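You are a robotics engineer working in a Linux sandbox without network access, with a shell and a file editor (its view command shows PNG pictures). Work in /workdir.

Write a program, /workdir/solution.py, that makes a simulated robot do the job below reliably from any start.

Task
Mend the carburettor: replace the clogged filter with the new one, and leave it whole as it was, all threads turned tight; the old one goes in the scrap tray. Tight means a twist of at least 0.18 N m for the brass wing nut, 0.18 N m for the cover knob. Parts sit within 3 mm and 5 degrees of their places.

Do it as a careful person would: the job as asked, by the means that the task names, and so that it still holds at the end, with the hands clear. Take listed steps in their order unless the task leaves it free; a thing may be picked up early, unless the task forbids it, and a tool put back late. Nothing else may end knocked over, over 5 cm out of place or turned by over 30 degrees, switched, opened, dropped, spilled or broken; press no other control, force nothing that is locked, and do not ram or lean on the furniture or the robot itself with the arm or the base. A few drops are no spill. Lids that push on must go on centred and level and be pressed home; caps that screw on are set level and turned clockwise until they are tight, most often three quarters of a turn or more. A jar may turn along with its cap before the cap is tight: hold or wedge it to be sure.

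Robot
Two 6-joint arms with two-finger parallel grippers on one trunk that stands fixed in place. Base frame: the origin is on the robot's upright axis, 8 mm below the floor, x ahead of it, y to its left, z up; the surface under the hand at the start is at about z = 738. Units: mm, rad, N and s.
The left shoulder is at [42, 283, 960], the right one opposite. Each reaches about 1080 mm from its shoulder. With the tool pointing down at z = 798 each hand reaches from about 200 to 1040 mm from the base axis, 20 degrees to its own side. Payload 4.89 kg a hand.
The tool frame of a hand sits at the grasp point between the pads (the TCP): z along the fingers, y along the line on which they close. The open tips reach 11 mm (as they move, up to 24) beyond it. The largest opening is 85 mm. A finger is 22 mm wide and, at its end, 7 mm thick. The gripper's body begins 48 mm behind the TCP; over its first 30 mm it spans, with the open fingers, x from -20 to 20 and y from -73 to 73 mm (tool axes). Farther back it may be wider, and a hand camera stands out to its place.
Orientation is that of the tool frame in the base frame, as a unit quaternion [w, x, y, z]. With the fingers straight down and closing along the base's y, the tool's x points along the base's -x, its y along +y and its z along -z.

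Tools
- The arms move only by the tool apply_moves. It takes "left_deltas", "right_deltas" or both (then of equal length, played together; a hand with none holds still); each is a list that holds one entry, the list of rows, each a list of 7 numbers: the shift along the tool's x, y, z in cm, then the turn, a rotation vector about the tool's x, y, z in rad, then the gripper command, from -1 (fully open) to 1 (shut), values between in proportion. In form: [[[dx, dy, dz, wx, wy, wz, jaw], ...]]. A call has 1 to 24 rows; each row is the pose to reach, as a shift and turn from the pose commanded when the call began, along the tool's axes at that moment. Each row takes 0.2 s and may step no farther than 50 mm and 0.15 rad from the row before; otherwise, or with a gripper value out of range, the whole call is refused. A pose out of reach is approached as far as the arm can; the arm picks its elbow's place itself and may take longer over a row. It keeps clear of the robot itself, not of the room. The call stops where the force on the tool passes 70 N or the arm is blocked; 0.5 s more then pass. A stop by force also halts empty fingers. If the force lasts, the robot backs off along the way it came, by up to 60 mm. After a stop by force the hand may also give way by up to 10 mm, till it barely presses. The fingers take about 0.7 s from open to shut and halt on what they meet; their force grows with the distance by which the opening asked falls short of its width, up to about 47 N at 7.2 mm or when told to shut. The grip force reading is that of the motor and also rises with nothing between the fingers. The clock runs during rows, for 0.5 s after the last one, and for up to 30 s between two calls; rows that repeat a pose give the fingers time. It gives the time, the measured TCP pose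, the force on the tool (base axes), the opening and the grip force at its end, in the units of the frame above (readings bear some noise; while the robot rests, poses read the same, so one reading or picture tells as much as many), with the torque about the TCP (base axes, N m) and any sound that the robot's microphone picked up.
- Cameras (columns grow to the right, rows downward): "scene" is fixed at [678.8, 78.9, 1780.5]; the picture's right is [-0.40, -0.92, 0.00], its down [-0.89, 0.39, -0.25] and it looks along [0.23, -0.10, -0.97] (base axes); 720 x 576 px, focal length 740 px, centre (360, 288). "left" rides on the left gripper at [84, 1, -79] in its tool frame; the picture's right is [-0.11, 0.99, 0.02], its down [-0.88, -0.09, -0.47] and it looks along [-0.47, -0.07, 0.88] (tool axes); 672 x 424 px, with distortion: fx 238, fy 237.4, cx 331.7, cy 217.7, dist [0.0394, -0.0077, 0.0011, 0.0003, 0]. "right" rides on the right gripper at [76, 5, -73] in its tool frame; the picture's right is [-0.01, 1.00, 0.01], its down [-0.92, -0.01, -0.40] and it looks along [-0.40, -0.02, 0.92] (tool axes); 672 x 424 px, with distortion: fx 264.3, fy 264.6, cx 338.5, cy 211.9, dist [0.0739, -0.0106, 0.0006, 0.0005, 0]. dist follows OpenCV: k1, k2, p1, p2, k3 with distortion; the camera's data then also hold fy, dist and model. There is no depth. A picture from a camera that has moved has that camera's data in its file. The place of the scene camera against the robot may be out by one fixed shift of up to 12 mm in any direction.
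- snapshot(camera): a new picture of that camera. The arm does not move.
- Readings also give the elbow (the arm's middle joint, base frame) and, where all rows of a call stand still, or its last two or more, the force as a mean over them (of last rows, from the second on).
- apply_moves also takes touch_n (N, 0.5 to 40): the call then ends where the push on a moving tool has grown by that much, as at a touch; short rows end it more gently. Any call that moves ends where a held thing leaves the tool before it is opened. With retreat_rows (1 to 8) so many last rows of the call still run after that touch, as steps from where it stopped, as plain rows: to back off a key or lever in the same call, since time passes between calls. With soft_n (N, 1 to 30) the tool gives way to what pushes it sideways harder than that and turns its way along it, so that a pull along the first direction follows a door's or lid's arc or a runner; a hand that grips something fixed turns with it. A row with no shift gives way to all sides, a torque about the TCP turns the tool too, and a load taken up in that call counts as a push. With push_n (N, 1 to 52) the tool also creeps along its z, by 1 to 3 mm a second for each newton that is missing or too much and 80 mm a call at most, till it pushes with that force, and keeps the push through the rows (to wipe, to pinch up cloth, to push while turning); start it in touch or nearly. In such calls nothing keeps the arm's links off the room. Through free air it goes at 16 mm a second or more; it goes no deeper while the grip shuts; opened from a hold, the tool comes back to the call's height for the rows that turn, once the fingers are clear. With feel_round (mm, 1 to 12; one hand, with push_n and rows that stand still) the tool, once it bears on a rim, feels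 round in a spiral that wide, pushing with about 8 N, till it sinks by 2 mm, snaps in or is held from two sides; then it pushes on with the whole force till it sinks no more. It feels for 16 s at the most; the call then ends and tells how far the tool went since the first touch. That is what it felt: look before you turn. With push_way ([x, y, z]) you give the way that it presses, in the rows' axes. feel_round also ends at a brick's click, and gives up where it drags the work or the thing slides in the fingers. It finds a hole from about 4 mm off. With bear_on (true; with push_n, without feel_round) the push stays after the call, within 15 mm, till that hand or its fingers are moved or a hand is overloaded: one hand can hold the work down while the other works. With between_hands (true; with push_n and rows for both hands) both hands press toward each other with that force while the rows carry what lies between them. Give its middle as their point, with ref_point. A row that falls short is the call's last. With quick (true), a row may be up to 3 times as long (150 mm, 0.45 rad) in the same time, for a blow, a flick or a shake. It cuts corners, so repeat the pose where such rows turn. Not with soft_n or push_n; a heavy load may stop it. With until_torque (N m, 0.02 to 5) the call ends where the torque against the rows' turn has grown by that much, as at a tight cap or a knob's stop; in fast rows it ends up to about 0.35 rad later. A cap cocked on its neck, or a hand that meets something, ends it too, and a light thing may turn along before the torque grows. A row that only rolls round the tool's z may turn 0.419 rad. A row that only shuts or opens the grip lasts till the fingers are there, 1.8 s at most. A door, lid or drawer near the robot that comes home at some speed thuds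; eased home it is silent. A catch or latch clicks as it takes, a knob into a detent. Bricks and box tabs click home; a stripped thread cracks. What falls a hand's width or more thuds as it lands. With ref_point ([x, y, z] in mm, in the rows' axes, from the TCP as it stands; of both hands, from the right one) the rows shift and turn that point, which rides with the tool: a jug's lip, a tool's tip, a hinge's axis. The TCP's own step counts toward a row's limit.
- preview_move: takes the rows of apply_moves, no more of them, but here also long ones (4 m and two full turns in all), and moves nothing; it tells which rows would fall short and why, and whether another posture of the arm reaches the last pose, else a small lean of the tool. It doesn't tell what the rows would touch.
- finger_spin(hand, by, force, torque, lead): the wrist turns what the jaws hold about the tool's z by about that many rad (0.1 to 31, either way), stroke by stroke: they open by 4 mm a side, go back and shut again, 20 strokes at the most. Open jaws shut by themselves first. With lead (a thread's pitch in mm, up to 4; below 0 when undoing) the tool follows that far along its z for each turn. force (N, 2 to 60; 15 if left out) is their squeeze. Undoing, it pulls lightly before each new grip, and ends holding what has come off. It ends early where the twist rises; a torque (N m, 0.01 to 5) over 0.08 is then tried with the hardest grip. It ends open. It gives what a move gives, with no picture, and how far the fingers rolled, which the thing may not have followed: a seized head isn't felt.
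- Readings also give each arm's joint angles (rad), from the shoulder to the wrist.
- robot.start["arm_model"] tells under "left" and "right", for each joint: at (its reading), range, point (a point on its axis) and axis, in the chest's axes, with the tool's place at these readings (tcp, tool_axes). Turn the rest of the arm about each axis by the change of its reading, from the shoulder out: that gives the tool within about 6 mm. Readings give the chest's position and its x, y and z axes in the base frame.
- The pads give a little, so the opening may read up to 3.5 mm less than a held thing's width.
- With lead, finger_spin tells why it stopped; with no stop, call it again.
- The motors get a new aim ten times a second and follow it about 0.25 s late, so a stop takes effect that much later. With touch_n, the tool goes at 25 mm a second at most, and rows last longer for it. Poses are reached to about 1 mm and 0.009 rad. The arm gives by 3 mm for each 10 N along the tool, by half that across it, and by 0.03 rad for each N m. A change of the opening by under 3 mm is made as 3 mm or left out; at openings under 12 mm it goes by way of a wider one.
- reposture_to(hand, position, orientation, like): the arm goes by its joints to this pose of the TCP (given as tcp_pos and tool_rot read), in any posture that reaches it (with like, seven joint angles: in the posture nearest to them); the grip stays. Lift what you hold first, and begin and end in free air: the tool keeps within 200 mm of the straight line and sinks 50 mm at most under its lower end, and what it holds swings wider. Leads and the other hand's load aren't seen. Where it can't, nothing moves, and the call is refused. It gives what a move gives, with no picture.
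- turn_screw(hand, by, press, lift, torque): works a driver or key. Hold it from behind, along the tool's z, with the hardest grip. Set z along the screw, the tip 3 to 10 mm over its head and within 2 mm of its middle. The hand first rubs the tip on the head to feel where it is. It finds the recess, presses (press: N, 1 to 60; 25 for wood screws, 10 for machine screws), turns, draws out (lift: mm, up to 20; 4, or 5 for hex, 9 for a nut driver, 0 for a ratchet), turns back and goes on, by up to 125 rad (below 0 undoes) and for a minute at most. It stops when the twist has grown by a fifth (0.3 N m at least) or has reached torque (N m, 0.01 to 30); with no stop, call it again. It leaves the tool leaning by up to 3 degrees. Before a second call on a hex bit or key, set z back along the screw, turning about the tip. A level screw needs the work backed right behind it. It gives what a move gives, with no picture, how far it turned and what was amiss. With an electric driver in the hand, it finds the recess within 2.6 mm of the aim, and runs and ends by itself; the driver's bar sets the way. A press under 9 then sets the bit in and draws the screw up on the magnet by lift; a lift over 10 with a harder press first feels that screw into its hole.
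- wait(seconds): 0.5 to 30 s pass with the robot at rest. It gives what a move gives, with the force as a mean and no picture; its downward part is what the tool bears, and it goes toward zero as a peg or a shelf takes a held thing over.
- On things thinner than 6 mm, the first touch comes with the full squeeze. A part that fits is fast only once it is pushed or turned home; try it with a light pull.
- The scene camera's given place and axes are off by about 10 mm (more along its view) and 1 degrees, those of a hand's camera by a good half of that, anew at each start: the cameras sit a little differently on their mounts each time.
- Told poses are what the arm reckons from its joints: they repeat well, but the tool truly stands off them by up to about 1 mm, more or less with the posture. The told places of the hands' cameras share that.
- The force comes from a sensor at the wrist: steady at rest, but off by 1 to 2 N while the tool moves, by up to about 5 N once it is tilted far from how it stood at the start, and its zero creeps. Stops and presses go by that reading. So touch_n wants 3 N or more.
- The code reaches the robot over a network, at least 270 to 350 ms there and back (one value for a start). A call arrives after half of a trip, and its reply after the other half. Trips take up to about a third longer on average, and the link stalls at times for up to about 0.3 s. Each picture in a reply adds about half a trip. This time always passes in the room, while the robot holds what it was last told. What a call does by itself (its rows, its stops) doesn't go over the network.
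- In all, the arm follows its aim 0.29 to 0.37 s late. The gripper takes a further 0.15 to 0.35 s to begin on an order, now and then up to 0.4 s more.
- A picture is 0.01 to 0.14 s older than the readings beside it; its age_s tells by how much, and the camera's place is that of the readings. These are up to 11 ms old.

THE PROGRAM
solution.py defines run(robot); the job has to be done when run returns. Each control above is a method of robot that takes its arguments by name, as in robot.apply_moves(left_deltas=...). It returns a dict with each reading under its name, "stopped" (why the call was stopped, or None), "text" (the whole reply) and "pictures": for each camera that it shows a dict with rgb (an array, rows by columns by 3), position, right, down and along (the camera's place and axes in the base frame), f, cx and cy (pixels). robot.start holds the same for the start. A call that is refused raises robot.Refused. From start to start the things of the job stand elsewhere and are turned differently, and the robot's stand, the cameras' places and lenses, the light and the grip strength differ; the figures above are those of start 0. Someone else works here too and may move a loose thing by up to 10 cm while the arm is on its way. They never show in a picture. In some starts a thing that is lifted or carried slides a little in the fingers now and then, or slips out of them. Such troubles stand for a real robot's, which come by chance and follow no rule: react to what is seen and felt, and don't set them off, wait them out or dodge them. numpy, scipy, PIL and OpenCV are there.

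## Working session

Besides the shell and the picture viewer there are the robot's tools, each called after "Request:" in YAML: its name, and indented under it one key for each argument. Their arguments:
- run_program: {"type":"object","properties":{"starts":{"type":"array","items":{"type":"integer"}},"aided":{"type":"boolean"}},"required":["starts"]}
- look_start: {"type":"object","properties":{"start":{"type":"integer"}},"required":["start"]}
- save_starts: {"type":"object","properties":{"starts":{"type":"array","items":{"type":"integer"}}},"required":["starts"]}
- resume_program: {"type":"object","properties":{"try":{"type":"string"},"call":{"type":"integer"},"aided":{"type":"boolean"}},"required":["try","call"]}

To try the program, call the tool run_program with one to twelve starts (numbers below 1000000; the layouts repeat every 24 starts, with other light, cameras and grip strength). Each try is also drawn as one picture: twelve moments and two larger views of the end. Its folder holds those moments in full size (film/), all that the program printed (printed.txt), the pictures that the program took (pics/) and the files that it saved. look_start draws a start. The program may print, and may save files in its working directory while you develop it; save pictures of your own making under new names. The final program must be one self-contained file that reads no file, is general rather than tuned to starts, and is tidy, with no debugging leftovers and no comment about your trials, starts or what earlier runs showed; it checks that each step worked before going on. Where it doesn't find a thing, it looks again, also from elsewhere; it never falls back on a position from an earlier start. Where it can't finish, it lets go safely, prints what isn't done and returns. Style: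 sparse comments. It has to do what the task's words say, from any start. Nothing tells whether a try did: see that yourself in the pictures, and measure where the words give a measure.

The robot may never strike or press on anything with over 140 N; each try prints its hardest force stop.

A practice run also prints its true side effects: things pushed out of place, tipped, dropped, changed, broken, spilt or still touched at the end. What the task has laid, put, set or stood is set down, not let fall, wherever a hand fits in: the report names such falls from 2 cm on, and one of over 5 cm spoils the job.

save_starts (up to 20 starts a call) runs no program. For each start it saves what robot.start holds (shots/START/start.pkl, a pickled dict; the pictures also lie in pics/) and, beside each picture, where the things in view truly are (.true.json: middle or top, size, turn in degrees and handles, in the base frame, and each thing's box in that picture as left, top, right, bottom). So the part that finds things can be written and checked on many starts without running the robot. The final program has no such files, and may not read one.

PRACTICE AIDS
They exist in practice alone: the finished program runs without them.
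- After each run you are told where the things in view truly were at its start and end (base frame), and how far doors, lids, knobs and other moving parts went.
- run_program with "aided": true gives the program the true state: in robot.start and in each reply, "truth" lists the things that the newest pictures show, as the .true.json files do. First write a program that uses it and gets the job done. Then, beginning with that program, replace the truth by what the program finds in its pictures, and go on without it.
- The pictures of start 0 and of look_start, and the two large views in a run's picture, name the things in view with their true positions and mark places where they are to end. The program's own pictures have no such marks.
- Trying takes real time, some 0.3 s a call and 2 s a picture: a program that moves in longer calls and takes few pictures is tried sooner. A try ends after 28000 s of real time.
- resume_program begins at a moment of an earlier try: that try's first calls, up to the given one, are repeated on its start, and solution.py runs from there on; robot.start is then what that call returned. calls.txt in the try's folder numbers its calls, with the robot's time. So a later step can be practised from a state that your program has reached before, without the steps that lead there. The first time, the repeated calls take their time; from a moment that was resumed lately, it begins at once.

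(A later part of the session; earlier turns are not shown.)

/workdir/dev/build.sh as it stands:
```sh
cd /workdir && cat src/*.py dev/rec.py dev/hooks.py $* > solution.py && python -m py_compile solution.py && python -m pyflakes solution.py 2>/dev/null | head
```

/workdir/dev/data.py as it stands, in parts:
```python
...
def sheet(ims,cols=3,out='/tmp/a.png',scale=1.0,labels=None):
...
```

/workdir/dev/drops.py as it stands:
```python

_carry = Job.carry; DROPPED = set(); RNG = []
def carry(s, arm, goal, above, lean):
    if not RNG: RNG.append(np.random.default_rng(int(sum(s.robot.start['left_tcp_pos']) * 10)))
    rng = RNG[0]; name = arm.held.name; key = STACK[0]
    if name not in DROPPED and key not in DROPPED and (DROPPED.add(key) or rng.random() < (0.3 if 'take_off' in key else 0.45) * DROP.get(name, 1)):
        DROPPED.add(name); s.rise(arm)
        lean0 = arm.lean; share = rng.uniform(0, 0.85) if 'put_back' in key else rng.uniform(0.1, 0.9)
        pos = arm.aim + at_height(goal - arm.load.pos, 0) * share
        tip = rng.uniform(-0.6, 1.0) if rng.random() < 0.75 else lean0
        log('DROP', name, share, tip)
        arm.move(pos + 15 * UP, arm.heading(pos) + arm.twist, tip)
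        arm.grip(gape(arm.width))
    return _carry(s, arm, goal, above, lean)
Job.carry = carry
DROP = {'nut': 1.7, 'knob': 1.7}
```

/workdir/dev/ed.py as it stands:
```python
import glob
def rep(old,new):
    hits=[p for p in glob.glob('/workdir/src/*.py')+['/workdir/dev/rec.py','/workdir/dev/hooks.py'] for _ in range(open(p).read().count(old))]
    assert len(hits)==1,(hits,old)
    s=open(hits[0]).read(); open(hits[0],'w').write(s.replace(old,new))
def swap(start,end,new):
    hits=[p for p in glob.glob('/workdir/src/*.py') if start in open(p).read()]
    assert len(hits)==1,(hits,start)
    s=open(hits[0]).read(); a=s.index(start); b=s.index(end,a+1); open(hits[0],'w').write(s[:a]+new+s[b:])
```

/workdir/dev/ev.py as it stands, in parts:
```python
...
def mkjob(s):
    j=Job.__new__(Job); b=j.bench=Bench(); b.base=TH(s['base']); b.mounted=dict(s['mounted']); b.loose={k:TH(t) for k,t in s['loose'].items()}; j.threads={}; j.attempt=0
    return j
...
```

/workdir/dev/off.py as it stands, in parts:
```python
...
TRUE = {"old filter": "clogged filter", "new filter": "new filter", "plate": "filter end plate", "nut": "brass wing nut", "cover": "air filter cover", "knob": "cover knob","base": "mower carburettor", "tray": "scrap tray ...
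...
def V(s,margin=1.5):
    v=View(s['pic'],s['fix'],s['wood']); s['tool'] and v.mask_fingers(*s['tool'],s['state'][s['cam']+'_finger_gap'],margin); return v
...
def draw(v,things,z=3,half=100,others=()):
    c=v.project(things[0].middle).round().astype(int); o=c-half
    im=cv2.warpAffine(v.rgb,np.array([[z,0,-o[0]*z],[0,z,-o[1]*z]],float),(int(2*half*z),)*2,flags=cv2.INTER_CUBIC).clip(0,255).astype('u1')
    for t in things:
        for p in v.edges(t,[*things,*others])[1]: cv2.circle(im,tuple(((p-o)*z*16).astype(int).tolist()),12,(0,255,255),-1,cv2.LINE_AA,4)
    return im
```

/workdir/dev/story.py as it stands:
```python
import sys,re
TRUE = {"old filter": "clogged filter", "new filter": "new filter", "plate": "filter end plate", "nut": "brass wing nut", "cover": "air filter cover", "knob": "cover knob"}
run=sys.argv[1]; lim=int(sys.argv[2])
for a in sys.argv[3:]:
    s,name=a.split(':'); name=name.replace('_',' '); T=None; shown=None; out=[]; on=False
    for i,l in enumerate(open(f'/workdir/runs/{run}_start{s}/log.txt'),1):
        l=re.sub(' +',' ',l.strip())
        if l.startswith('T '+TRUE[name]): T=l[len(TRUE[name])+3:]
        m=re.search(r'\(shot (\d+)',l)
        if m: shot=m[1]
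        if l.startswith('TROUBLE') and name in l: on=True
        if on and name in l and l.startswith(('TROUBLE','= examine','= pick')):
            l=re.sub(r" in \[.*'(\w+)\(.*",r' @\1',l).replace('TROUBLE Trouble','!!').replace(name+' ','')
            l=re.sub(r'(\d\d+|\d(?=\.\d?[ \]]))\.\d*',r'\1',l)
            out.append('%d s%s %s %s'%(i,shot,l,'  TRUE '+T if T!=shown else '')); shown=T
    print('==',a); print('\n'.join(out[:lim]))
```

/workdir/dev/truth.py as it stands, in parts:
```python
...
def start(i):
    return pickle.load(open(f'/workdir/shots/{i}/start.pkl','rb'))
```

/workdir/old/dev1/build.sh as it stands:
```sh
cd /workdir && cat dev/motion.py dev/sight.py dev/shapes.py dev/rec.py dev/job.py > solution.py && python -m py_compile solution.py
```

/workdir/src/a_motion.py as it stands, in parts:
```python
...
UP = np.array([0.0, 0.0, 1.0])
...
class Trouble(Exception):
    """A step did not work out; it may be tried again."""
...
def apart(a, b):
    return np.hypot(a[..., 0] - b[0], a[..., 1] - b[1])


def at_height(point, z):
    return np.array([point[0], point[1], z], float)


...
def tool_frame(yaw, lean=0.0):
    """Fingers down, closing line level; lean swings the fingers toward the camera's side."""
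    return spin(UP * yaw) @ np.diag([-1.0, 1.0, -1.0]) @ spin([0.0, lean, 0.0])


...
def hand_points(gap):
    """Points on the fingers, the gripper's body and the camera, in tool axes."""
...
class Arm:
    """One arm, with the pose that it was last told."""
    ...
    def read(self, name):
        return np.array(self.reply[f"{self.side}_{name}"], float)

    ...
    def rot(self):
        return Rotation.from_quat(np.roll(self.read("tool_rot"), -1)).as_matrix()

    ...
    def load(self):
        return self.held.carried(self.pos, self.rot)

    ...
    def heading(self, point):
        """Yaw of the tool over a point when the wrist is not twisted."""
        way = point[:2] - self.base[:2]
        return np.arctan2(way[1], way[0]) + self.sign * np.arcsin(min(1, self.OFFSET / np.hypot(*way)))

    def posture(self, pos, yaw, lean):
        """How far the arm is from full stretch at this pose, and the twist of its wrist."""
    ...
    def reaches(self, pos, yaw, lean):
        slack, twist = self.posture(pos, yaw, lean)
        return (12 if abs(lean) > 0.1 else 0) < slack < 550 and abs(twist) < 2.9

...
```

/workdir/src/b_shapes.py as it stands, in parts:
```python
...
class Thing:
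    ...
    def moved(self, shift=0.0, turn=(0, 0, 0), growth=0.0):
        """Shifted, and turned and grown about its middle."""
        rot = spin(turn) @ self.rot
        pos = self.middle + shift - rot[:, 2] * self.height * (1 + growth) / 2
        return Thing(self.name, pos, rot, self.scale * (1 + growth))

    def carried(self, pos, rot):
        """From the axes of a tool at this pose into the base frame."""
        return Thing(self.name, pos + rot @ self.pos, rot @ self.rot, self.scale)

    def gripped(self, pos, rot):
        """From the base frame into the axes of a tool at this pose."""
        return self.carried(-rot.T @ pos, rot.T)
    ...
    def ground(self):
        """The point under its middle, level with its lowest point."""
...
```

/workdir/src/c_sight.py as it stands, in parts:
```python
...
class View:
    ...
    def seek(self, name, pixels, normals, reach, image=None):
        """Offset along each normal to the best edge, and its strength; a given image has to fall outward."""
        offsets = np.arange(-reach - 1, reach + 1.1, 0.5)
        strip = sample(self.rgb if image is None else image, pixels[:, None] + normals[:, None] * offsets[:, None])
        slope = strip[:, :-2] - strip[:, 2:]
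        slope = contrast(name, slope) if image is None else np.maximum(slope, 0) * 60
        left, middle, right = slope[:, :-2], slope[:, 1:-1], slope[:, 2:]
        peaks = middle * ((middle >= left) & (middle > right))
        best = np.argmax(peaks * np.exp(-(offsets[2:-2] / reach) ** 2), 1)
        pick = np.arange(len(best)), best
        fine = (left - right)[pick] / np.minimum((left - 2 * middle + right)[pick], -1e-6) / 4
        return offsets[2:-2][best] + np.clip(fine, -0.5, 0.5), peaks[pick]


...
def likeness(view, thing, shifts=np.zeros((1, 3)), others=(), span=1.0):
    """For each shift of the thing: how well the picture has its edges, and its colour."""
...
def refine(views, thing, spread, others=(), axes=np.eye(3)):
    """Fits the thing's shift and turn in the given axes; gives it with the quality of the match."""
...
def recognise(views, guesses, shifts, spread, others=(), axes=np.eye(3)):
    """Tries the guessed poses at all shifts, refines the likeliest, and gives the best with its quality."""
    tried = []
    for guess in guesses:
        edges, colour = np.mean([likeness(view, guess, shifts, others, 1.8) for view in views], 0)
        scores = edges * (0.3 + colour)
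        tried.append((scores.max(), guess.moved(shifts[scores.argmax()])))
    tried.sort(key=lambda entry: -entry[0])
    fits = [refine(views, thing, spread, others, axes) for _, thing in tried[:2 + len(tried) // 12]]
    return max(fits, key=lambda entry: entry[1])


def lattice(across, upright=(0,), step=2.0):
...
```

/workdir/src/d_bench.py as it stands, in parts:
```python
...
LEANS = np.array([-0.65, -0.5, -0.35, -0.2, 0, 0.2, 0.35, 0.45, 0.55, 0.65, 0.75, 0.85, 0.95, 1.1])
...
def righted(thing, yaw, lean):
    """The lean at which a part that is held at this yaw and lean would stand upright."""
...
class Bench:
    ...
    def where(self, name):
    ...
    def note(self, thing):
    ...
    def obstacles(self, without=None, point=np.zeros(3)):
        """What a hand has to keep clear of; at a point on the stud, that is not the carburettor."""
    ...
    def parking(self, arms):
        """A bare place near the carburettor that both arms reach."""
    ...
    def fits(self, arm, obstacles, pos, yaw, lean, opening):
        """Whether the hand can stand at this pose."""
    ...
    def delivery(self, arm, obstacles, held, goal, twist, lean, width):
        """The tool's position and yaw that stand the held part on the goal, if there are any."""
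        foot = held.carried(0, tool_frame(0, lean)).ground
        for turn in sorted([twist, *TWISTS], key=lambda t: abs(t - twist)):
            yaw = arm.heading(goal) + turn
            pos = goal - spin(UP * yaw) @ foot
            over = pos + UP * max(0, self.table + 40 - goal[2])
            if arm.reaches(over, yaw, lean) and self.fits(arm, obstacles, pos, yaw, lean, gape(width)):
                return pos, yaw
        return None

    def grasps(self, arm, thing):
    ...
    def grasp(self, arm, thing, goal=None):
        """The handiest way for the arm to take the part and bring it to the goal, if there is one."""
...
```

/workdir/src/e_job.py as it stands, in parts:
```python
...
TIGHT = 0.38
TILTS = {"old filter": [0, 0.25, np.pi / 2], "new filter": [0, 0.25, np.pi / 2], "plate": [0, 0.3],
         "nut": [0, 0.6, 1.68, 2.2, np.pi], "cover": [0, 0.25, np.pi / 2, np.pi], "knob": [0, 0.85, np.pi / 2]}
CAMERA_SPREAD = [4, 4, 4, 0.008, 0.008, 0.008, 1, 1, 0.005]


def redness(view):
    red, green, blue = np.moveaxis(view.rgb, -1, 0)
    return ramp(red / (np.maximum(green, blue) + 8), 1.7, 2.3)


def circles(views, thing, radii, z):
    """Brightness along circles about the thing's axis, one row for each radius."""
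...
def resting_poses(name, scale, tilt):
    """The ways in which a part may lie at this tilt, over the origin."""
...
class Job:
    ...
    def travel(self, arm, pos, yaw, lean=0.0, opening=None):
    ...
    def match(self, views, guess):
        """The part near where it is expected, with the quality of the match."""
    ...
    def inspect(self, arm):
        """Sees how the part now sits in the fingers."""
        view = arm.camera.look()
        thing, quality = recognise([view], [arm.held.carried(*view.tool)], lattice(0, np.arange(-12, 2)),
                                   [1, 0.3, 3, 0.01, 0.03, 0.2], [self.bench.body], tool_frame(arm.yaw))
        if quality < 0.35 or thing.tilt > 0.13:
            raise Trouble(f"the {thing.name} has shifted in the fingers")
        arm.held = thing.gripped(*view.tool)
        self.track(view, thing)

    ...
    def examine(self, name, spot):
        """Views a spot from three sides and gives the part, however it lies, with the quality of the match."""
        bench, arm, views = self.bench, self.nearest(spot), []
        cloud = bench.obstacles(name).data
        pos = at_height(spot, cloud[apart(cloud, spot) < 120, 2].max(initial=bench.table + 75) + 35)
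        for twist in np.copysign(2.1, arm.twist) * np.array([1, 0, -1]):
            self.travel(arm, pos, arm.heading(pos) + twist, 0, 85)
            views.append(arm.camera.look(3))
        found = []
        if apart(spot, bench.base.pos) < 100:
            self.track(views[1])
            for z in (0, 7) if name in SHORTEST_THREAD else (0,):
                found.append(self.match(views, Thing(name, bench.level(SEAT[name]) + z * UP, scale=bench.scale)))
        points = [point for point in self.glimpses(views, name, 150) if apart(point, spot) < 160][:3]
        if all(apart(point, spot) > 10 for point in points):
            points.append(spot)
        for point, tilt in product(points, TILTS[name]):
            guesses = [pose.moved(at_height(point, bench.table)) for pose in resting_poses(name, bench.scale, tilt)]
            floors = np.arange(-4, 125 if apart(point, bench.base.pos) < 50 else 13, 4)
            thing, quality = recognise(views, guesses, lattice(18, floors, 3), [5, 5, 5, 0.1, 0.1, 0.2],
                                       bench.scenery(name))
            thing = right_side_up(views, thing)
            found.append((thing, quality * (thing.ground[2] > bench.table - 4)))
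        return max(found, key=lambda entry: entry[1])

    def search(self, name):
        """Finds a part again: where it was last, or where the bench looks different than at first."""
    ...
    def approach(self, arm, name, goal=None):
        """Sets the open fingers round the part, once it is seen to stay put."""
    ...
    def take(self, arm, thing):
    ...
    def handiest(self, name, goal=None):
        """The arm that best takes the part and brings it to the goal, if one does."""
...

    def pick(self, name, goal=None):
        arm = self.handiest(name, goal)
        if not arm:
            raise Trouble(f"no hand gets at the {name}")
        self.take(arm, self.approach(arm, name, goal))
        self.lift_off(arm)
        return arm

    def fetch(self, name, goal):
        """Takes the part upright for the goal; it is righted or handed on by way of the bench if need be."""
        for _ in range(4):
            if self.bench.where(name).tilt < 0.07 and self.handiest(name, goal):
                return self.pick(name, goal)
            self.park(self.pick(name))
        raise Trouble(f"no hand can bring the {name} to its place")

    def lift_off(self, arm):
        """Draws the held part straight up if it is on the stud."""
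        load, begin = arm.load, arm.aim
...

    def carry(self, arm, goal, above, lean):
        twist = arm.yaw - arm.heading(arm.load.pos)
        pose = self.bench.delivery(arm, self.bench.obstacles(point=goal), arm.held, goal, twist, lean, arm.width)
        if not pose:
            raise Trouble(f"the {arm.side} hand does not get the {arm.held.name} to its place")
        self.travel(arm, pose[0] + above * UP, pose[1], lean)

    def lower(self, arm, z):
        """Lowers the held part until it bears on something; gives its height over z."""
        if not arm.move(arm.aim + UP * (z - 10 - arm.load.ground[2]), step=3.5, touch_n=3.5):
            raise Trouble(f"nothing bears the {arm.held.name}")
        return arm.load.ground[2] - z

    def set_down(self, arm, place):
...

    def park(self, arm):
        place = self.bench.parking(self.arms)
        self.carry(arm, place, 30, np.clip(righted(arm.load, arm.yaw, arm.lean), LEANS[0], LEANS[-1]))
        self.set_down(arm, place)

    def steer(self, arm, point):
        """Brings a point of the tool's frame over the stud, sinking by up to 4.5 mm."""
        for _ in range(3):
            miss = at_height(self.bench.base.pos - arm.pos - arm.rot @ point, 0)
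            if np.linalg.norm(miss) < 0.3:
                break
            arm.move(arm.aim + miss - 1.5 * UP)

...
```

```bash
cd /workdir && cat > /tmp/k.py <<'E'
exec(open('/workdir/dev/ev.py').read())
import types
def exam(run,st,k0,name):
    S=load('runs/%s_start%d'%(run,st)); L=S[k0:k0+3]; j=mkjob(L[0]); it=iter(L)
    j.travel=lambda *a,**k:None
    views=[]
    def look(m):
        views.append(V(next(it),m)); return views[-1]
    arm=types.SimpleNamespace(base=np.array([42,283 if L[0]['cam']=='left' else -283,960.]),sign=1,twist=0.1,heading=lambda p:0,camera=types.SimpleNamespace(look=look))
    j.nearest=lambda p:arm
    f,q=j.examine(name,at_height(L[0]['tool'][0],j.bench.table+9))
    t=L[-1]['T'][TRUE[name]]
    print(st,k0,f.middle.round(1),'tilt %.2f q %.2f'%(f.tilt,q),'ground %.1f'%(f.ground[2]-j.bench.table),t['centre'],t['tilt'])
    return views,f
_rs=right_side_up
def right_side_up(views,thing):
    if thing.name=='knob' and thing.tilt<0.5:
        flipped = thing.moved(turn=thing.rot[:, 0] * np.pi).moved(thing.rot[:, 2] * 7.5 * thing.scale)
        print('   hole,rim',np.median(circles(views, flipped, [1.2, 6], 0), 1),thing.middle.round(0))
    return _rs(views,thing)
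ims=[]
for st,k in ((83,29),(83,139),(80,30),(80,33),(91,33),(75,31)):
    views,f=exam('027',st,k,'knob'); ims+=[draw(v,[f],z=3,half=45) for v in views[:2]]
sheet(ims,4)
E
timeout 550 python /tmp/k.py; cat /tmp/cal.txt
```

```text
   hole,rim [2.43 3.9 ] [751.  52. 730.]
   hole,rim [4.05 4.07] [768. 127. 733.]
   hole,rim [4.06 4.05] [808.  57. 732.]
   hole,rim [2.43 3.9 ] [751.  52. 730.]
83 29 [751.3  51.6 737. ] tilt 3.11 q 1.00 ground 0.2 [751.0, 52.0, 737.0] 180
   hole,rim [2.45 3.71] [1058.   37.  730.]
   hole,rim [4.27 4.31] [851. 172. 732.]
   hole,rim [4.2  4.19] [822. 155. 732.]
   hole,rim [4.02 4.02] [900.  83. 737.]
83 139 [1058.1   37.3  736.6] tilt 3.12 q 0.80 ground -0.1 [1058.0, 37.0, 737.0] 180
   hole,rim [4.19 4.22] [745. 129. 744.]
   hole,rim [4.83 4.85] [539.   6. 761.]
   hole,rim [3.76 3.79] [766.   4. 745.]
   hole,rim [4.98 5.07] [732.  50. 750.]
80 30 [768.7  10.4 758.2] tilt 0.70 q 0.62 ground 4.4 [767.0, 12.0, 761.0] 180
   hole,rim [4.4  4.45] [866.  21. 744.]
   hole,rim [3.84 3.7 ] [771.   2. 745.]
   hole,rim [4.66 4.73] [830. 146. 746.]
   hole,rim [3.83 3.68] [771.   2. 744.]
80 33 [768.1  10.4 761.5] tilt 0.70 q 0.67 ground 7.6 [767.0, 12.0, 761.0] 180
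   hole,rim [3.83 3.84] [803.  39. 728.]
   hole,rim [4.14 4.17] [838. -22. 723.]
   hole,rim [4.22 4.21] [857.  76. 722.]
   hole,rim [3.92 3.94] [787. -38. 721.]
91 33 [803.2  38.7 728.1] tilt 0.03 q 0.99 ground -0.3 [804.0, 40.0, 730.0] 0
   hole,rim [4.3  4.24] [722. -93. 738.]
   hole,rim [4.02 4.04] [708.   0. 737.]
   hole,rim [4.55 4.61] [839.  20. 737.]
   hole,rim [3.88 3.88] [710. -14. 744.]
75 31 [714.2 -15.1 759.3] tilt 0.71 q 0.53 ground 12.4 [715.0, -16.0, 757.0] 0
start72 [0.3 0.3 0.5] stud top 0.2 0.9980 [0.7  0.93 0.91] 0.81
start73 [-0.1  0.1  0.4] stud top 0.4 0.9110 [0.71 0.96 0.9 ] 0.79
start75 [-0.6  0.1 -0.9] stud top -0.3 1.0041 [0.74 0.94 0.9 ] 0.84
start76 [-0.1 -0.2  0.2] stud top -0.2 0.9082 [0.67 0.94 0.9 ] 0.78
start77 [-0.6  0.1 -0.1] stud top -0.1 1.0480 [0.71 0.95 0.92] 0.79
start78 [-0.4 -0.3  0.3] stud top 0.6 0.8993 [0.71 0.92 0.97] 0.81
start80 [ 0.5 -1.   2.1] stud top 1.5 1.0027 [0.74 0.95 0.93] 0.83
start83 [-0.1  0.1 -0.2] stud top 0.1 0.9201 [0.73 0.89 0.93] 0.82
start85 [0.2 0.6 0.3] stud top 0.7 0.9823 [0.72 0.91 0.93] 0.82
start87 [ 0.7 -0.2  0. ] stud top 0.2 1.0148 [0.71 0.96 0.91] 0.80
start91 [-0.5 -0.4 -1.7] stud top -1.6 0.9529 [0.7  0.95 0.89] 0.83
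start95 [0.4 0.4 0.4] stud top 0.9 0.9009 [0.73 0.95 0.94] 0.84
```

View /tmp/a.png

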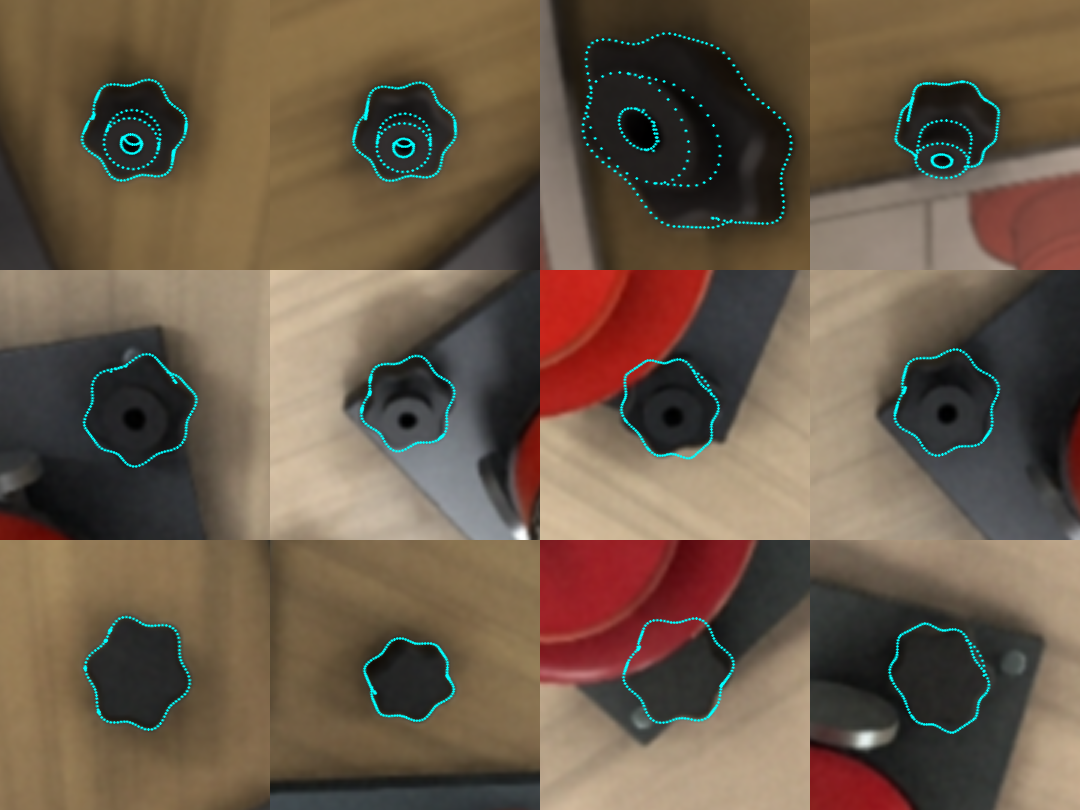

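```bash
cd /workdir && python - <<'E'
exec(open('dev/ed.py').read())
rep('''TILTS = {"old filter": [0, 0.25, np.pi / 2], "new filter": [0, 0.25, np.pi / 2], "plate": [0, 0.3],
         "nut": [0, 0.6, 1.68, 2.2, np.pi], "cover": [0, 0.25, np.pi / 2, np.pi], "knob": [0, 0.85, np.pi / 2]}
''','''TILTS = {
    "old filter": [0, 0.25, np.pi / 2],
    "new filter": [0, 0.25, np.pi / 2],
    "plate": [0, 0.3],
    "nut": [0, 0.6, 1.68, 2.2, np.pi],
    "cover": [0, 0.25, np.pi / 2, np.pi],
    "knob": [0, 0.85, np.pi / 2, np.pi],
}
''')
E
cat > dev/ex.py <<'E'
exec(open('/workdir/dev/ev.py').read())
import types
def mkarm(side,st=None):
    a=Arm.__new__(Arm); a.side=side; a.sign=1 if side=='left' else -1
    s=pickle.load(open('/workdir/shots/0/start.pkl','rb'))
    a.base=np.add(s["chest position"], s["arm_model"][side]["point"][0]); a.held=None
    return a
def exam(run,st,k0,name):
    S=load('runs/%s_start%d'%(run,st)); L=S[k0:k0+3]; j=mkjob(L[0]); it=iter(L)
    j.travel=lambda *a,**k:None
    views=[]
    def look(m):
        views.append(V(next(it),m)); return views[-1]
    arm=types.SimpleNamespace(base=mkarm(L[0]['cam']).base,sign=1,twist=0.1,heading=lambda p:0,camera=types.SimpleNamespace(look=look))
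    j.nearest=lambda p:arm
    f,q=j.examine(name,at_height(L[0]['tool'][0],j.bench.table+9))
    t=L[-1]['T'].get(TRUE[name],dict(centre=0,tilt=0))
    print(st,k0,f.middle.round(1),'tilt %.2f q %.2f'%(f.tilt,q),'ground %.1f'%(f.ground[2]-j.bench.table),t['centre'],t['tilt'])
    return j,views,f
E
cat > /tmp/k.py <<'E'
exec(open('/workdir/dev/ex.py').read())
for st,k in ((80,30),(80,33),(91,33),(75,31),(83,139)):
    j,views,f=exam('027',st,k,'knob')
b=j.bench; b.note(f); f=b.where('knob')
for side in ('left','right'):
    a=mkarm(side); print(a.base,b.grasp(a,f))
    ob=b.obstacles('knob',f.pos)
    for g in sorted(b.grasps(a,f),key=lambda g:g.cost):
        if a.reaches(g.pos,g.yaw,g.lean): print('%.1f tw %.2f lean %.2f'%(g.cost,g.yaw-a.heading(f.pos),g.lean),np.round(a.posture(g.pos,g.yaw,g.lean),1),b.fits(a,ob,g.pos,g.yaw,g.lean,50),end=' | ')
E
timeout 550 python /tmp/k.py | cut -c1-1500; python dev/story.py 027 30 83:knob 95:nut 77:nut
```

```text
80 30 [766.9  11.5 763.8] tilt 3.12 q 0.73 ground 13.0 [767.0, 12.0, 761.0] 180
80 33 [767.4  11.2 763.8] tilt 3.12 q 0.77 ground 13.1 [767.0, 12.0, 761.0] 180
91 33 [803.2  38.7 728.1] tilt 0.03 q 0.99 ground -0.3 [804.0, 40.0, 730.0] 0
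75 31 [714.2 -15.1 759.3] tilt 0.71 q 0.53 ground 12.4 [715.0, -16.0, 757.0] 0
83 139 [1058.1   37.3  736.6] tilt 3.12 q 0.80 ground -0.1 [1058.0, 37.0, 737.0] 180
[ 60.  420.1 959.9] None
[  60.  -419.9  959.9] None
== 83:knob
177 s28 !! the slipped out of the fingers @park   TRUE [751, 52, 737] yaw -40 tilt 180 [728, 745]
226 s31 = examine([733 42 900]) (<[751 52 721] tilt 0.03 yaw 0.35> 0.99) 
244 s33 = pick(knob) left   TRUE [751, 51, 737] yaw -40 tilt 180 [728, 745]
1691 s124 = pick([837 99 862]) left   TRUE [687, 8, 737] yaw -44 tilt 180 [728, 745]
1715 s126 !! the is not where it was @locate   TRUE [1058, 37, 737] yaw 23 tilt 180 [728, 745]
1773 s129 = examine([837 99 865]) (<[816 158 733] tilt 0.02 yaw 0.17> 0.33) 
1829 s132 = examine([816 158 742]) (<[875 258 727] tilt 0.04 yaw -0.05> 0.30) 
1898 s138 = examine([771 96 795]) (<[819 30 723] tilt 0.03 yaw 0.60> 0.25) 
1953 s141 = examine([1065 42 735]) (<[1058 37 744] tilt 3.13 yaw 2.49> 0.65) 
1958 s141 !! no hand gets at the @pick 
2014 s144 = examine([1058 37 736 ]) (<[1058 37 745] tilt 3.13 yaw 2.49> 0.63) 
2019 s144 !! no hand gets at the @pick 
2076 s147 = examine([1057 37 736]) (<[1057 37 745] tilt 3.12 yaw 2.49> 0.64) 
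2081 s147 !! no hand gets at the @pick 
2136 s150 = examine([1057 37 736]) (<[1058 37 745] tilt 3.11 yaw 2.48> 0.64) 
2141 s150 !! no hand gets at the @pick 
2197 s153 = examine([1057 37 736]) (<[1058 37 744] tilt 3.11 yaw 2.48> 0.64) 
2202 s153 !! no hand gets at the @pick 
2257 s156 = examine([1057 37 736]) (<[1058 37 745] tilt 3.11 yaw 2.49> 0.65) 
2262 s156 !! no hand gets at the @pick 
== 95:nut
780 s85 !! the slipped out of the fingers @put_on   TRUE [762, 59, 727] yaw 70 tilt 96 [715, 739]
867 s88 = examine([759 130 891]) (<[755 61 728] tilt 1.65 yaw 1.23> 0.77) 
955 s91 = examine([759 59 727]) (<[755 61 728] tilt 1.75 yaw 1.23> 0.70) 
960 s91 !! no hand gets at the @pick 
1050 s94 = examine([759 59 727]) (<[755 61 728] tilt 1.73 yaw 1.23> 0.70) 
1055 s94 !! no hand gets at the @pick 
1145 s97 = examine([759 59 728]) (<[755 61 728] tilt 1.74 yaw 1.23> 0.70) 
1150 s97 !! no hand gets at the @pick 
1240 s100 = examine([759 60 728]) (<[755 61 729 ] tilt 1.75 yaw 1.22> 0.67) 
1245 s100 !! no hand gets at the @pick 
1335 s103 = examine([759 59 728]) (<[755 61 728] tilt 1.72 yaw 1.21> 0.71) 
1340 s103 !! no hand gets at the @pick 
1430 s106 = examine([759 59 728]) (<[755 60 729 ] tilt 1.73 yaw 1.22> 0.68) 
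1435 s106 !! no hand gets at the @pick 
== 77:nut
912 s101 !! the slipped out of the fingers @put_on   TRUE [724, 55, 734] yaw 78 tilt 180 [725, 743]
1000 s104 = examine([743 171 914]) (<[723 54 742] tilt 3.12 yaw 1.37> 0.79) 
1040 s107 = examine([723 54 738]) (<[723 54 743 ] tilt 3.13 yaw 1.36> 0.75) 
1060 s109 = pick(nut) left 
1063 s109 !! the left hand does not get the to its place @park 
1067 s109 !! the left hand does not get the to its place @park 
1071 s109 !! the left hand does not get the to its place @park 
1075 s109 !! the left hand does not get the to its place @park 
1079 s109 !! the left hand does not get the to its place @park 
1083 s109 !! the left hand does not get the to its place @park 
1087 s109 !! the left hand does not get the to its place @park 
1091 s109 !! the left hand does not get the to its place @park 
1095 s109 !! the left hand does not get the to its place @park 
1099 s109 !! the left hand does not get the to its place @park 
1103 s109 !! the left hand does not get the to its place @park 
1107 s109 !! the left hand does not get the to its place @park 
1111 s109 !! the left hand does not get the to its place @park 
```

```bash
cd /workdir && cat > /tmp/k.py <<'E'
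exec(open('/workdir/dev/ex.py').read())
j,views,f=exam('027',95,89,'nut')
b=j.bench; b.note(f); f=b.where('nut'); print({k:t.pos for k,t in b.loose.items()},b.base.pos, f.rot)
for side in ('left','right'):
    a=mkarm(side); print(a.base,b.grasp(a,f))
ims=[draw(v,[f],z=2,half=90) for v in views]
S=load('runs/027_start83'); s=S[102]; v=V(s); h=TH(s['held']); j=mkjob(s)
yaw=np.arctan2(-s['tool'][1][0,1],s['tool'][1][1,1])
t,q=recognise([v],[h],lattice(0,np.arange(-12,2)),[1,0.3,3,0.01,0.03,0.2],[j.bench.body],tool_frame(yaw)); print(q,t.pos-h.pos,likeness(v,t))
ims+=[draw(v,[t],z=4,half=45),draw(v,[h.moved(UP*.01)],z=4,half=45)]
sheet(ims,3)
E
timeout 550 python /tmp/k.py | cut -c1-1500
```

```text
95 89 [759.1  59.8 727.9] tilt 1.75 q 0.70 ground -0.6 [762.0, 59.0, 727.0] 96
{'knob': array([747.29,  35.6 , 721.39]), 'cover': array([855.2 ,  31.02, 796.1 ]), 'old filter': array([ 996.73, -115.42,  725.77]), 'nut': array([755.23,  61.12, 728.63])} [870.29 159.58 721.36] [[ 0.33  0.12  0.93]
 [ 0.93 -0.18 -0.31]
 [ 0.13  0.98 -0.18]]
[ 60.  420.1 959.9] None
[  60.  -419.9  959.9] None
0.2264262018976985 [  0.01  -0.1  -11.83] [[0.37]
 [0.71]]
```

View /tmp/a.png

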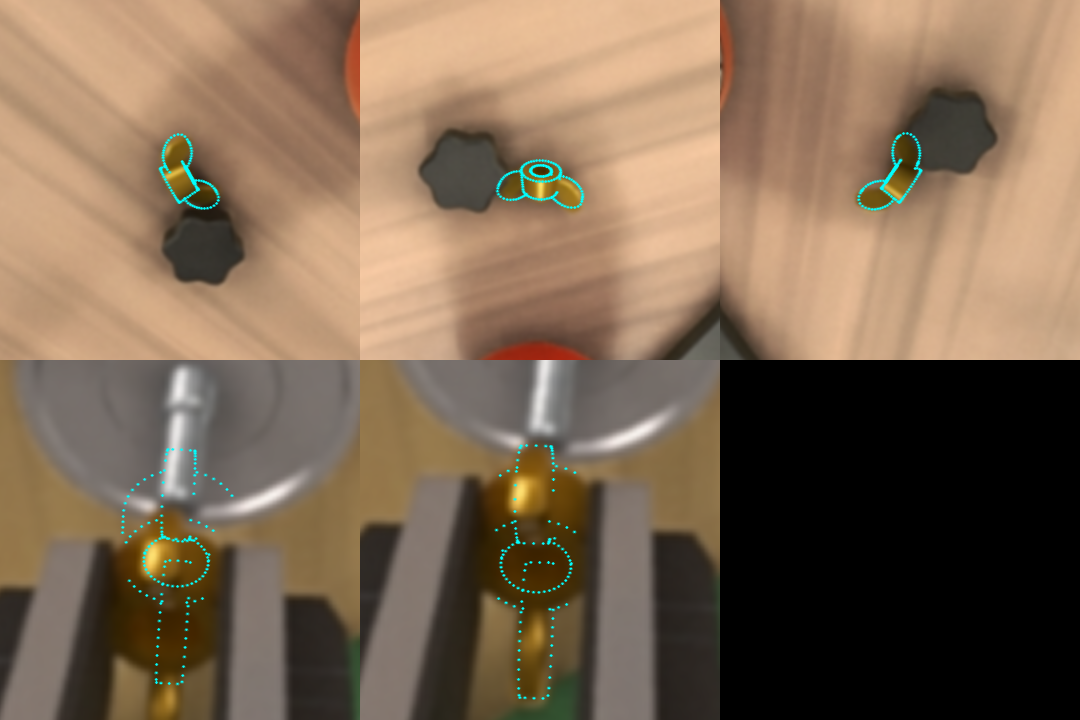

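```bash
cd /workdir && python - <<'E'
exec(open('dev/ed.py').read())
rep('''        thing, quality = recognise([view], [arm.held.carried(*view.tool)], lattice(0, np.arange(-12, 2)),
                                   [1, 0.3, 3, 0.01, 0.03, 0.2], [self.bench.body], tool_frame(arm.yaw))
''','''        thing, quality = best(recognise([view], [arm.held.carried(*view.tool)], lattice(0, slides),
                                        [1, 0.3, 3, 0.01, 0.03, 0.2], [self.bench.body], tool_frame(arm.yaw))
                              for slides in (range(-2, 2), range(-7, -2), range(-12, -7)))
''')
rep('''    fits = [refine(views, thing, spread, others, axes) for _, thing in tried[:2 + len(tried) // 12]]
    return max(fits, key=lambda entry: entry[1])
''','''    return best(refine(views, thing, spread, others, axes) for _, thing in tried[:2 + len(tried) // 12])


def best(matches):
    return max(matches, key=lambda match: match[1])
''')
rep("        return max(found, key=lambda entry: entry[1])\n","        return best(found)\n")
rep('''        best = np.argmax(peaks * np.exp(-(offsets[2:-2] / reach) ** 2), 1)
        pick = np.arange(len(best)), best
''','''        index = np.argmax(peaks * np.exp(-(offsets[2:-2] / reach) ** 2), 1)
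        pick = np.arange(len(index)), index
''')
rep("offsets[2:-2][best]","offsets[2:-2][index]")
swap("    def pick(self","    def fetch(self",'''    def pick(self, name, goal=None):
        arm = self.handiest(name, goal)
        if not arm:
            self.make_room(self.bench.where(name))
            raise Trouble(f"no hand gets at the {name}")
        self.take(arm, self.approach(arm, name, goal))
        self.lift_off(arm)
        return arm

    def make_room(self, thing):
        """Moves the nearest loose part that is in the way."""
        for other in sorted(self.bench.loose.values(), key=lambda other: apart(other.middle, thing.middle)):
            near = apart(other.middle, thing.middle) < 70 + other.radius + thing.radius
            if near and other.name not in (thing.name, "old filter") and self.handiest(other.name):
                self.search(other.name)
                return self.park(self.pick(other.name))

''')
swap("    def carry(self","    def lower(self",'''    def carry(self, arm, goal, above, *leans):
        """Brings the held part over the goal, at the first of the leans that allows it."""
        twist, obstacles = arm.yaw - arm.heading(arm.load.pos), self.bench.obstacles(point=goal)
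        for lean in leans:
            pose = self.bench.delivery(arm, obstacles, arm.held, goal, twist, lean, arm.width)
            if pose:
                return self.travel(arm, pose[0] + above * UP, pose[1], lean)
        raise Trouble(f"the {arm.side} hand does not get the {arm.held.name} to its place")

''')
swap("    def park(self","    def steer(self",'''    def park(self, arm):
        """Sets the held part on the bench, as nearly upright as the hand gets it."""
        place = self.bench.parking(self.arms)
        lean = np.clip(righted(arm.load, arm.yaw, arm.lean), LEANS[0], LEANS[-1])
        self.carry(arm, place, 30, lean, *LEANS[np.argsort(np.abs(LEANS - lean))])
        self.set_down(arm, place)

''')
rep('''        foot = held.carried(0, tool_frame(0, lean)).ground
''','''        foot = held.carried(0, tool_frame(0, lean)).ground
        foot[2] = np.clip(np.min(hand_points(width) @ tool_frame(0, lean)[2]), foot[2] - 10, foot[2])
''')
s=open('dev/drops.py').read().replace("def carry(s, arm, goal, above, lean):","def carry(s, arm, goal, above, *lean):").replace("return _carry(s, arm, goal, above, lean)","return _carry(s, arm, goal, above, *lean)"); open('dev/drops.py','w').write(s)
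E
cat > /tmp/k.py <<'E'
exec(open('/workdir/dev/ex.py').read())
j,views,f=exam('027',77,105,'nut')
b=j.bench; b.note(f); f=b.where('nut'); arms=[mkarm('left'),mkarm('right')]
def plan(f):
    for a in arms[:1]:
        g=b.grasp(a,f)
        if not g: print('  none'); continue
        held=f.gripped(g.pos,tool_frame(g.yaw,g.lean)); place=b.parking(arms)
        lean=np.clip(righted(f,g.yaw,g.lean),LEANS[0],LEANS[-1])
        for l in (lean,*LEANS[np.argsort(np.abs(LEANS-lean))]):
            p=b.delivery(a,b.obstacles(f.name,place),held,place,g.yaw-a.heading(f.pos),l,g.width)
            if p:
                e=held.carried(p[0],tool_frame(p[1],l)); print('  grasp lean %.2f w %.0f -> lean %.2f tilt %.2f gap %.1f'%(g.lean,g.width,l,e.tilt,e.ground[2]-b.table)); break
plan(f)
for name in ('nut','knob','plate','cover','new filter'):
    for tilt in {*TILTS[name],np.pi}:
        P=resting_poses(name,b.scale,tilt); t=P[0].moved(at_height(f.pos,b.table)); old=dict(b.loose); b.loose={name:t}; print(name,round(tilt,2),end=''); plan(t); b.loose=old
E
timeout 550 python /tmp/k.py | cut -c1-1500
```

```text
77 105 [723.3  54.9 738.1] tilt 3.13 q 0.75 ground 1.5 [724.0, 55.0, 734.0] 180
  grasp lean -0.65 w 37 -> lean 0.95 tilt 1.54 gap 8.5
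nut 0  grasp lean 0.00 w 17 -> lean -0.20 tilt 0.20 gap 0.0
nut 0.6  grasp lean -0.20 w 17 -> lean 0.40 tilt 0.00 gap 0.0
nut 2.2  grasp lean -0.50 w 17 -> lean 1.10 tilt 0.60 gap 3.9
nut 3.14  grasp lean -0.65 w 17 -> lean 1.10 tilt 1.39 gap 0.0
nut 1.68  grasp lean -0.35 w 17 -> lean 1.10 tilt 0.23 gap 0.0
knob 0  grasp lean 0.00 w 35 -> lean -0.20 tilt 0.20 gap 0.0
knob 0.85  grasp lean -0.20 w 35 -> lean 0.65 tilt 0.00 gap 0.0
knob 3.14  grasp lean -0.65 w 35 -> lean 1.10 tilt 1.39 gap 0.0
knob 1.57  grasp lean -0.35 w 35 -> lean 1.10 tilt 0.12 gap 0.0
plate 0  grasp lean 0.00 w 63 -> lean -0.20 tilt 0.20 gap 0.0
plate 3.14  grasp lean 0.00 w 63 -> lean 1.10 tilt 2.04 gap 0.0
plate 0.3  grasp lean 0.00 w 63 -> lean -0.29 tilt 0.09 gap 0.0
cover 0  grasp lean 0.35 w 50 -> lean 0.35 tilt 0.00 gap 0.0
cover 0.25  grasp lean 0.35 w 50 -> lean 0.53 tilt 0.17 gap 0.0
cover 3.14  grasp lean -0.65 w 83 -> lean 1.10 tilt 1.39 gap 0.0
cover 1.57  grasp lean -0.50 w 83 -> lean 1.07 tilt 0.00 gap 0.0
new filter 0  grasp lean 0.35 w 63 -> lean 0.35 tilt 0.00 gap 0.0
new filter 0.25  grasp lean 0.35 w 63 -> lean 0.17 tilt 0.18 gap 0.0
new filter 3.14  grasp lean -0.65 w 63 -> lean 1.10 tilt 1.39 gap 0.0
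new filter 1.57  grasp lean -0.35 w 63 -> lean 1.10 tilt 0.12 gap -0.0
```

```bash
cd /workdir && cat > /tmp/k2.py <<'E'
exec(open('/workdir/dev/ex.py').read())
S=load('runs/027_start77'); j=mkjob(S[105]); b=j.bench; arms=[mkarm('left'),mkarm('right')]
print(b.parking(arms),b.base.pos,b.room.max())
E
python /tmp/k2.py; sed -i 's/place=b.parking(arms)/place=np.array([760,0,b.table])/' /tmp/k.py; python /tmp/k.py
```

```text
[741.   105.   725.02] [836.48 134.88 725.02] 0.0
77 105 [723.3  54.9 738.1] tilt 3.13 q 0.75 ground 1.5 [724.0, 55.0, 734.0] 180
  grasp lean -0.65 w 37 -> lean 0.85 tilt 1.64 gap 8.6
nut 0  grasp lean 0.00 w 17 -> lean 0.00 tilt 0.00 gap 0.0
nut 0.6  grasp lean -0.20 w 17 -> lean 0.40 tilt 0.00 gap 0.0
nut 2.2  grasp lean -0.50 w 17 -> lean 1.10 tilt 0.60 gap 3.9
nut 3.14  grasp lean -0.65 w 17 -> lean 1.10 tilt 1.39 gap 0.0
nut 1.68  grasp lean -0.35 w 17 -> lean 1.10 tilt 0.23 gap 0.0
knob 0  grasp lean 0.00 w 35 -> lean 0.00 tilt 0.00 gap 0.0
knob 0.85  grasp lean -0.20 w 35 -> lean 0.65 tilt 0.00 gap 0.0
knob 3.14  grasp lean -0.65 w 35 -> lean 1.10 tilt 1.39 gap 0.0
knob 1.57  grasp lean -0.35 w 35 -> lean 1.10 tilt 0.12 gap 0.0
plate 0  grasp lean 0.00 w 63 -> lean 0.00 tilt 0.00 gap 0.0
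plate 3.14  grasp lean 0.00 w 63 -> lean 1.10 tilt 2.04 gap 0.0
plate 0.3  grasp lean 0.00 w 63 -> lean -0.29 tilt 0.09 gap 0.0
cover 0  grasp lean 0.35 w 50 -> lean 0.35 tilt 0.00 gap 0.0
cover 0.25  grasp lean 0.35 w 50 -> lean 0.53 tilt 0.17 gap 0.0
cover 3.14  grasp lean -0.65 w 83 -> lean 1.10 tilt 1.39 gap 0.0
cover 1.57  grasp lean -0.50 w 83 -> lean 1.07 tilt 0.00 gap 0.0
new filter 0  grasp lean 0.35 w 63 -> lean 0.35 tilt 0.00 gap 0.0
new filter 0.25  grasp lean 0.35 w 63 -> lean 0.17 tilt 0.18 gap 0.0
new filter 3.14  grasp lean -0.65 w 63 -> lean 1.10 tilt 1.39 gap 0.0
new filter 1.57  grasp lean -0.35 w 63 -> lean 1.10 tilt 0.12 gap -0.0
```

```bash
cd /workdir && sed -i "s/^DROP = .*/DROP = {'nut': 1.5, 'knob': 0.6}/" dev/drops.py && sh dev/build.sh dev/drops.py
```

```text
(no output)
```

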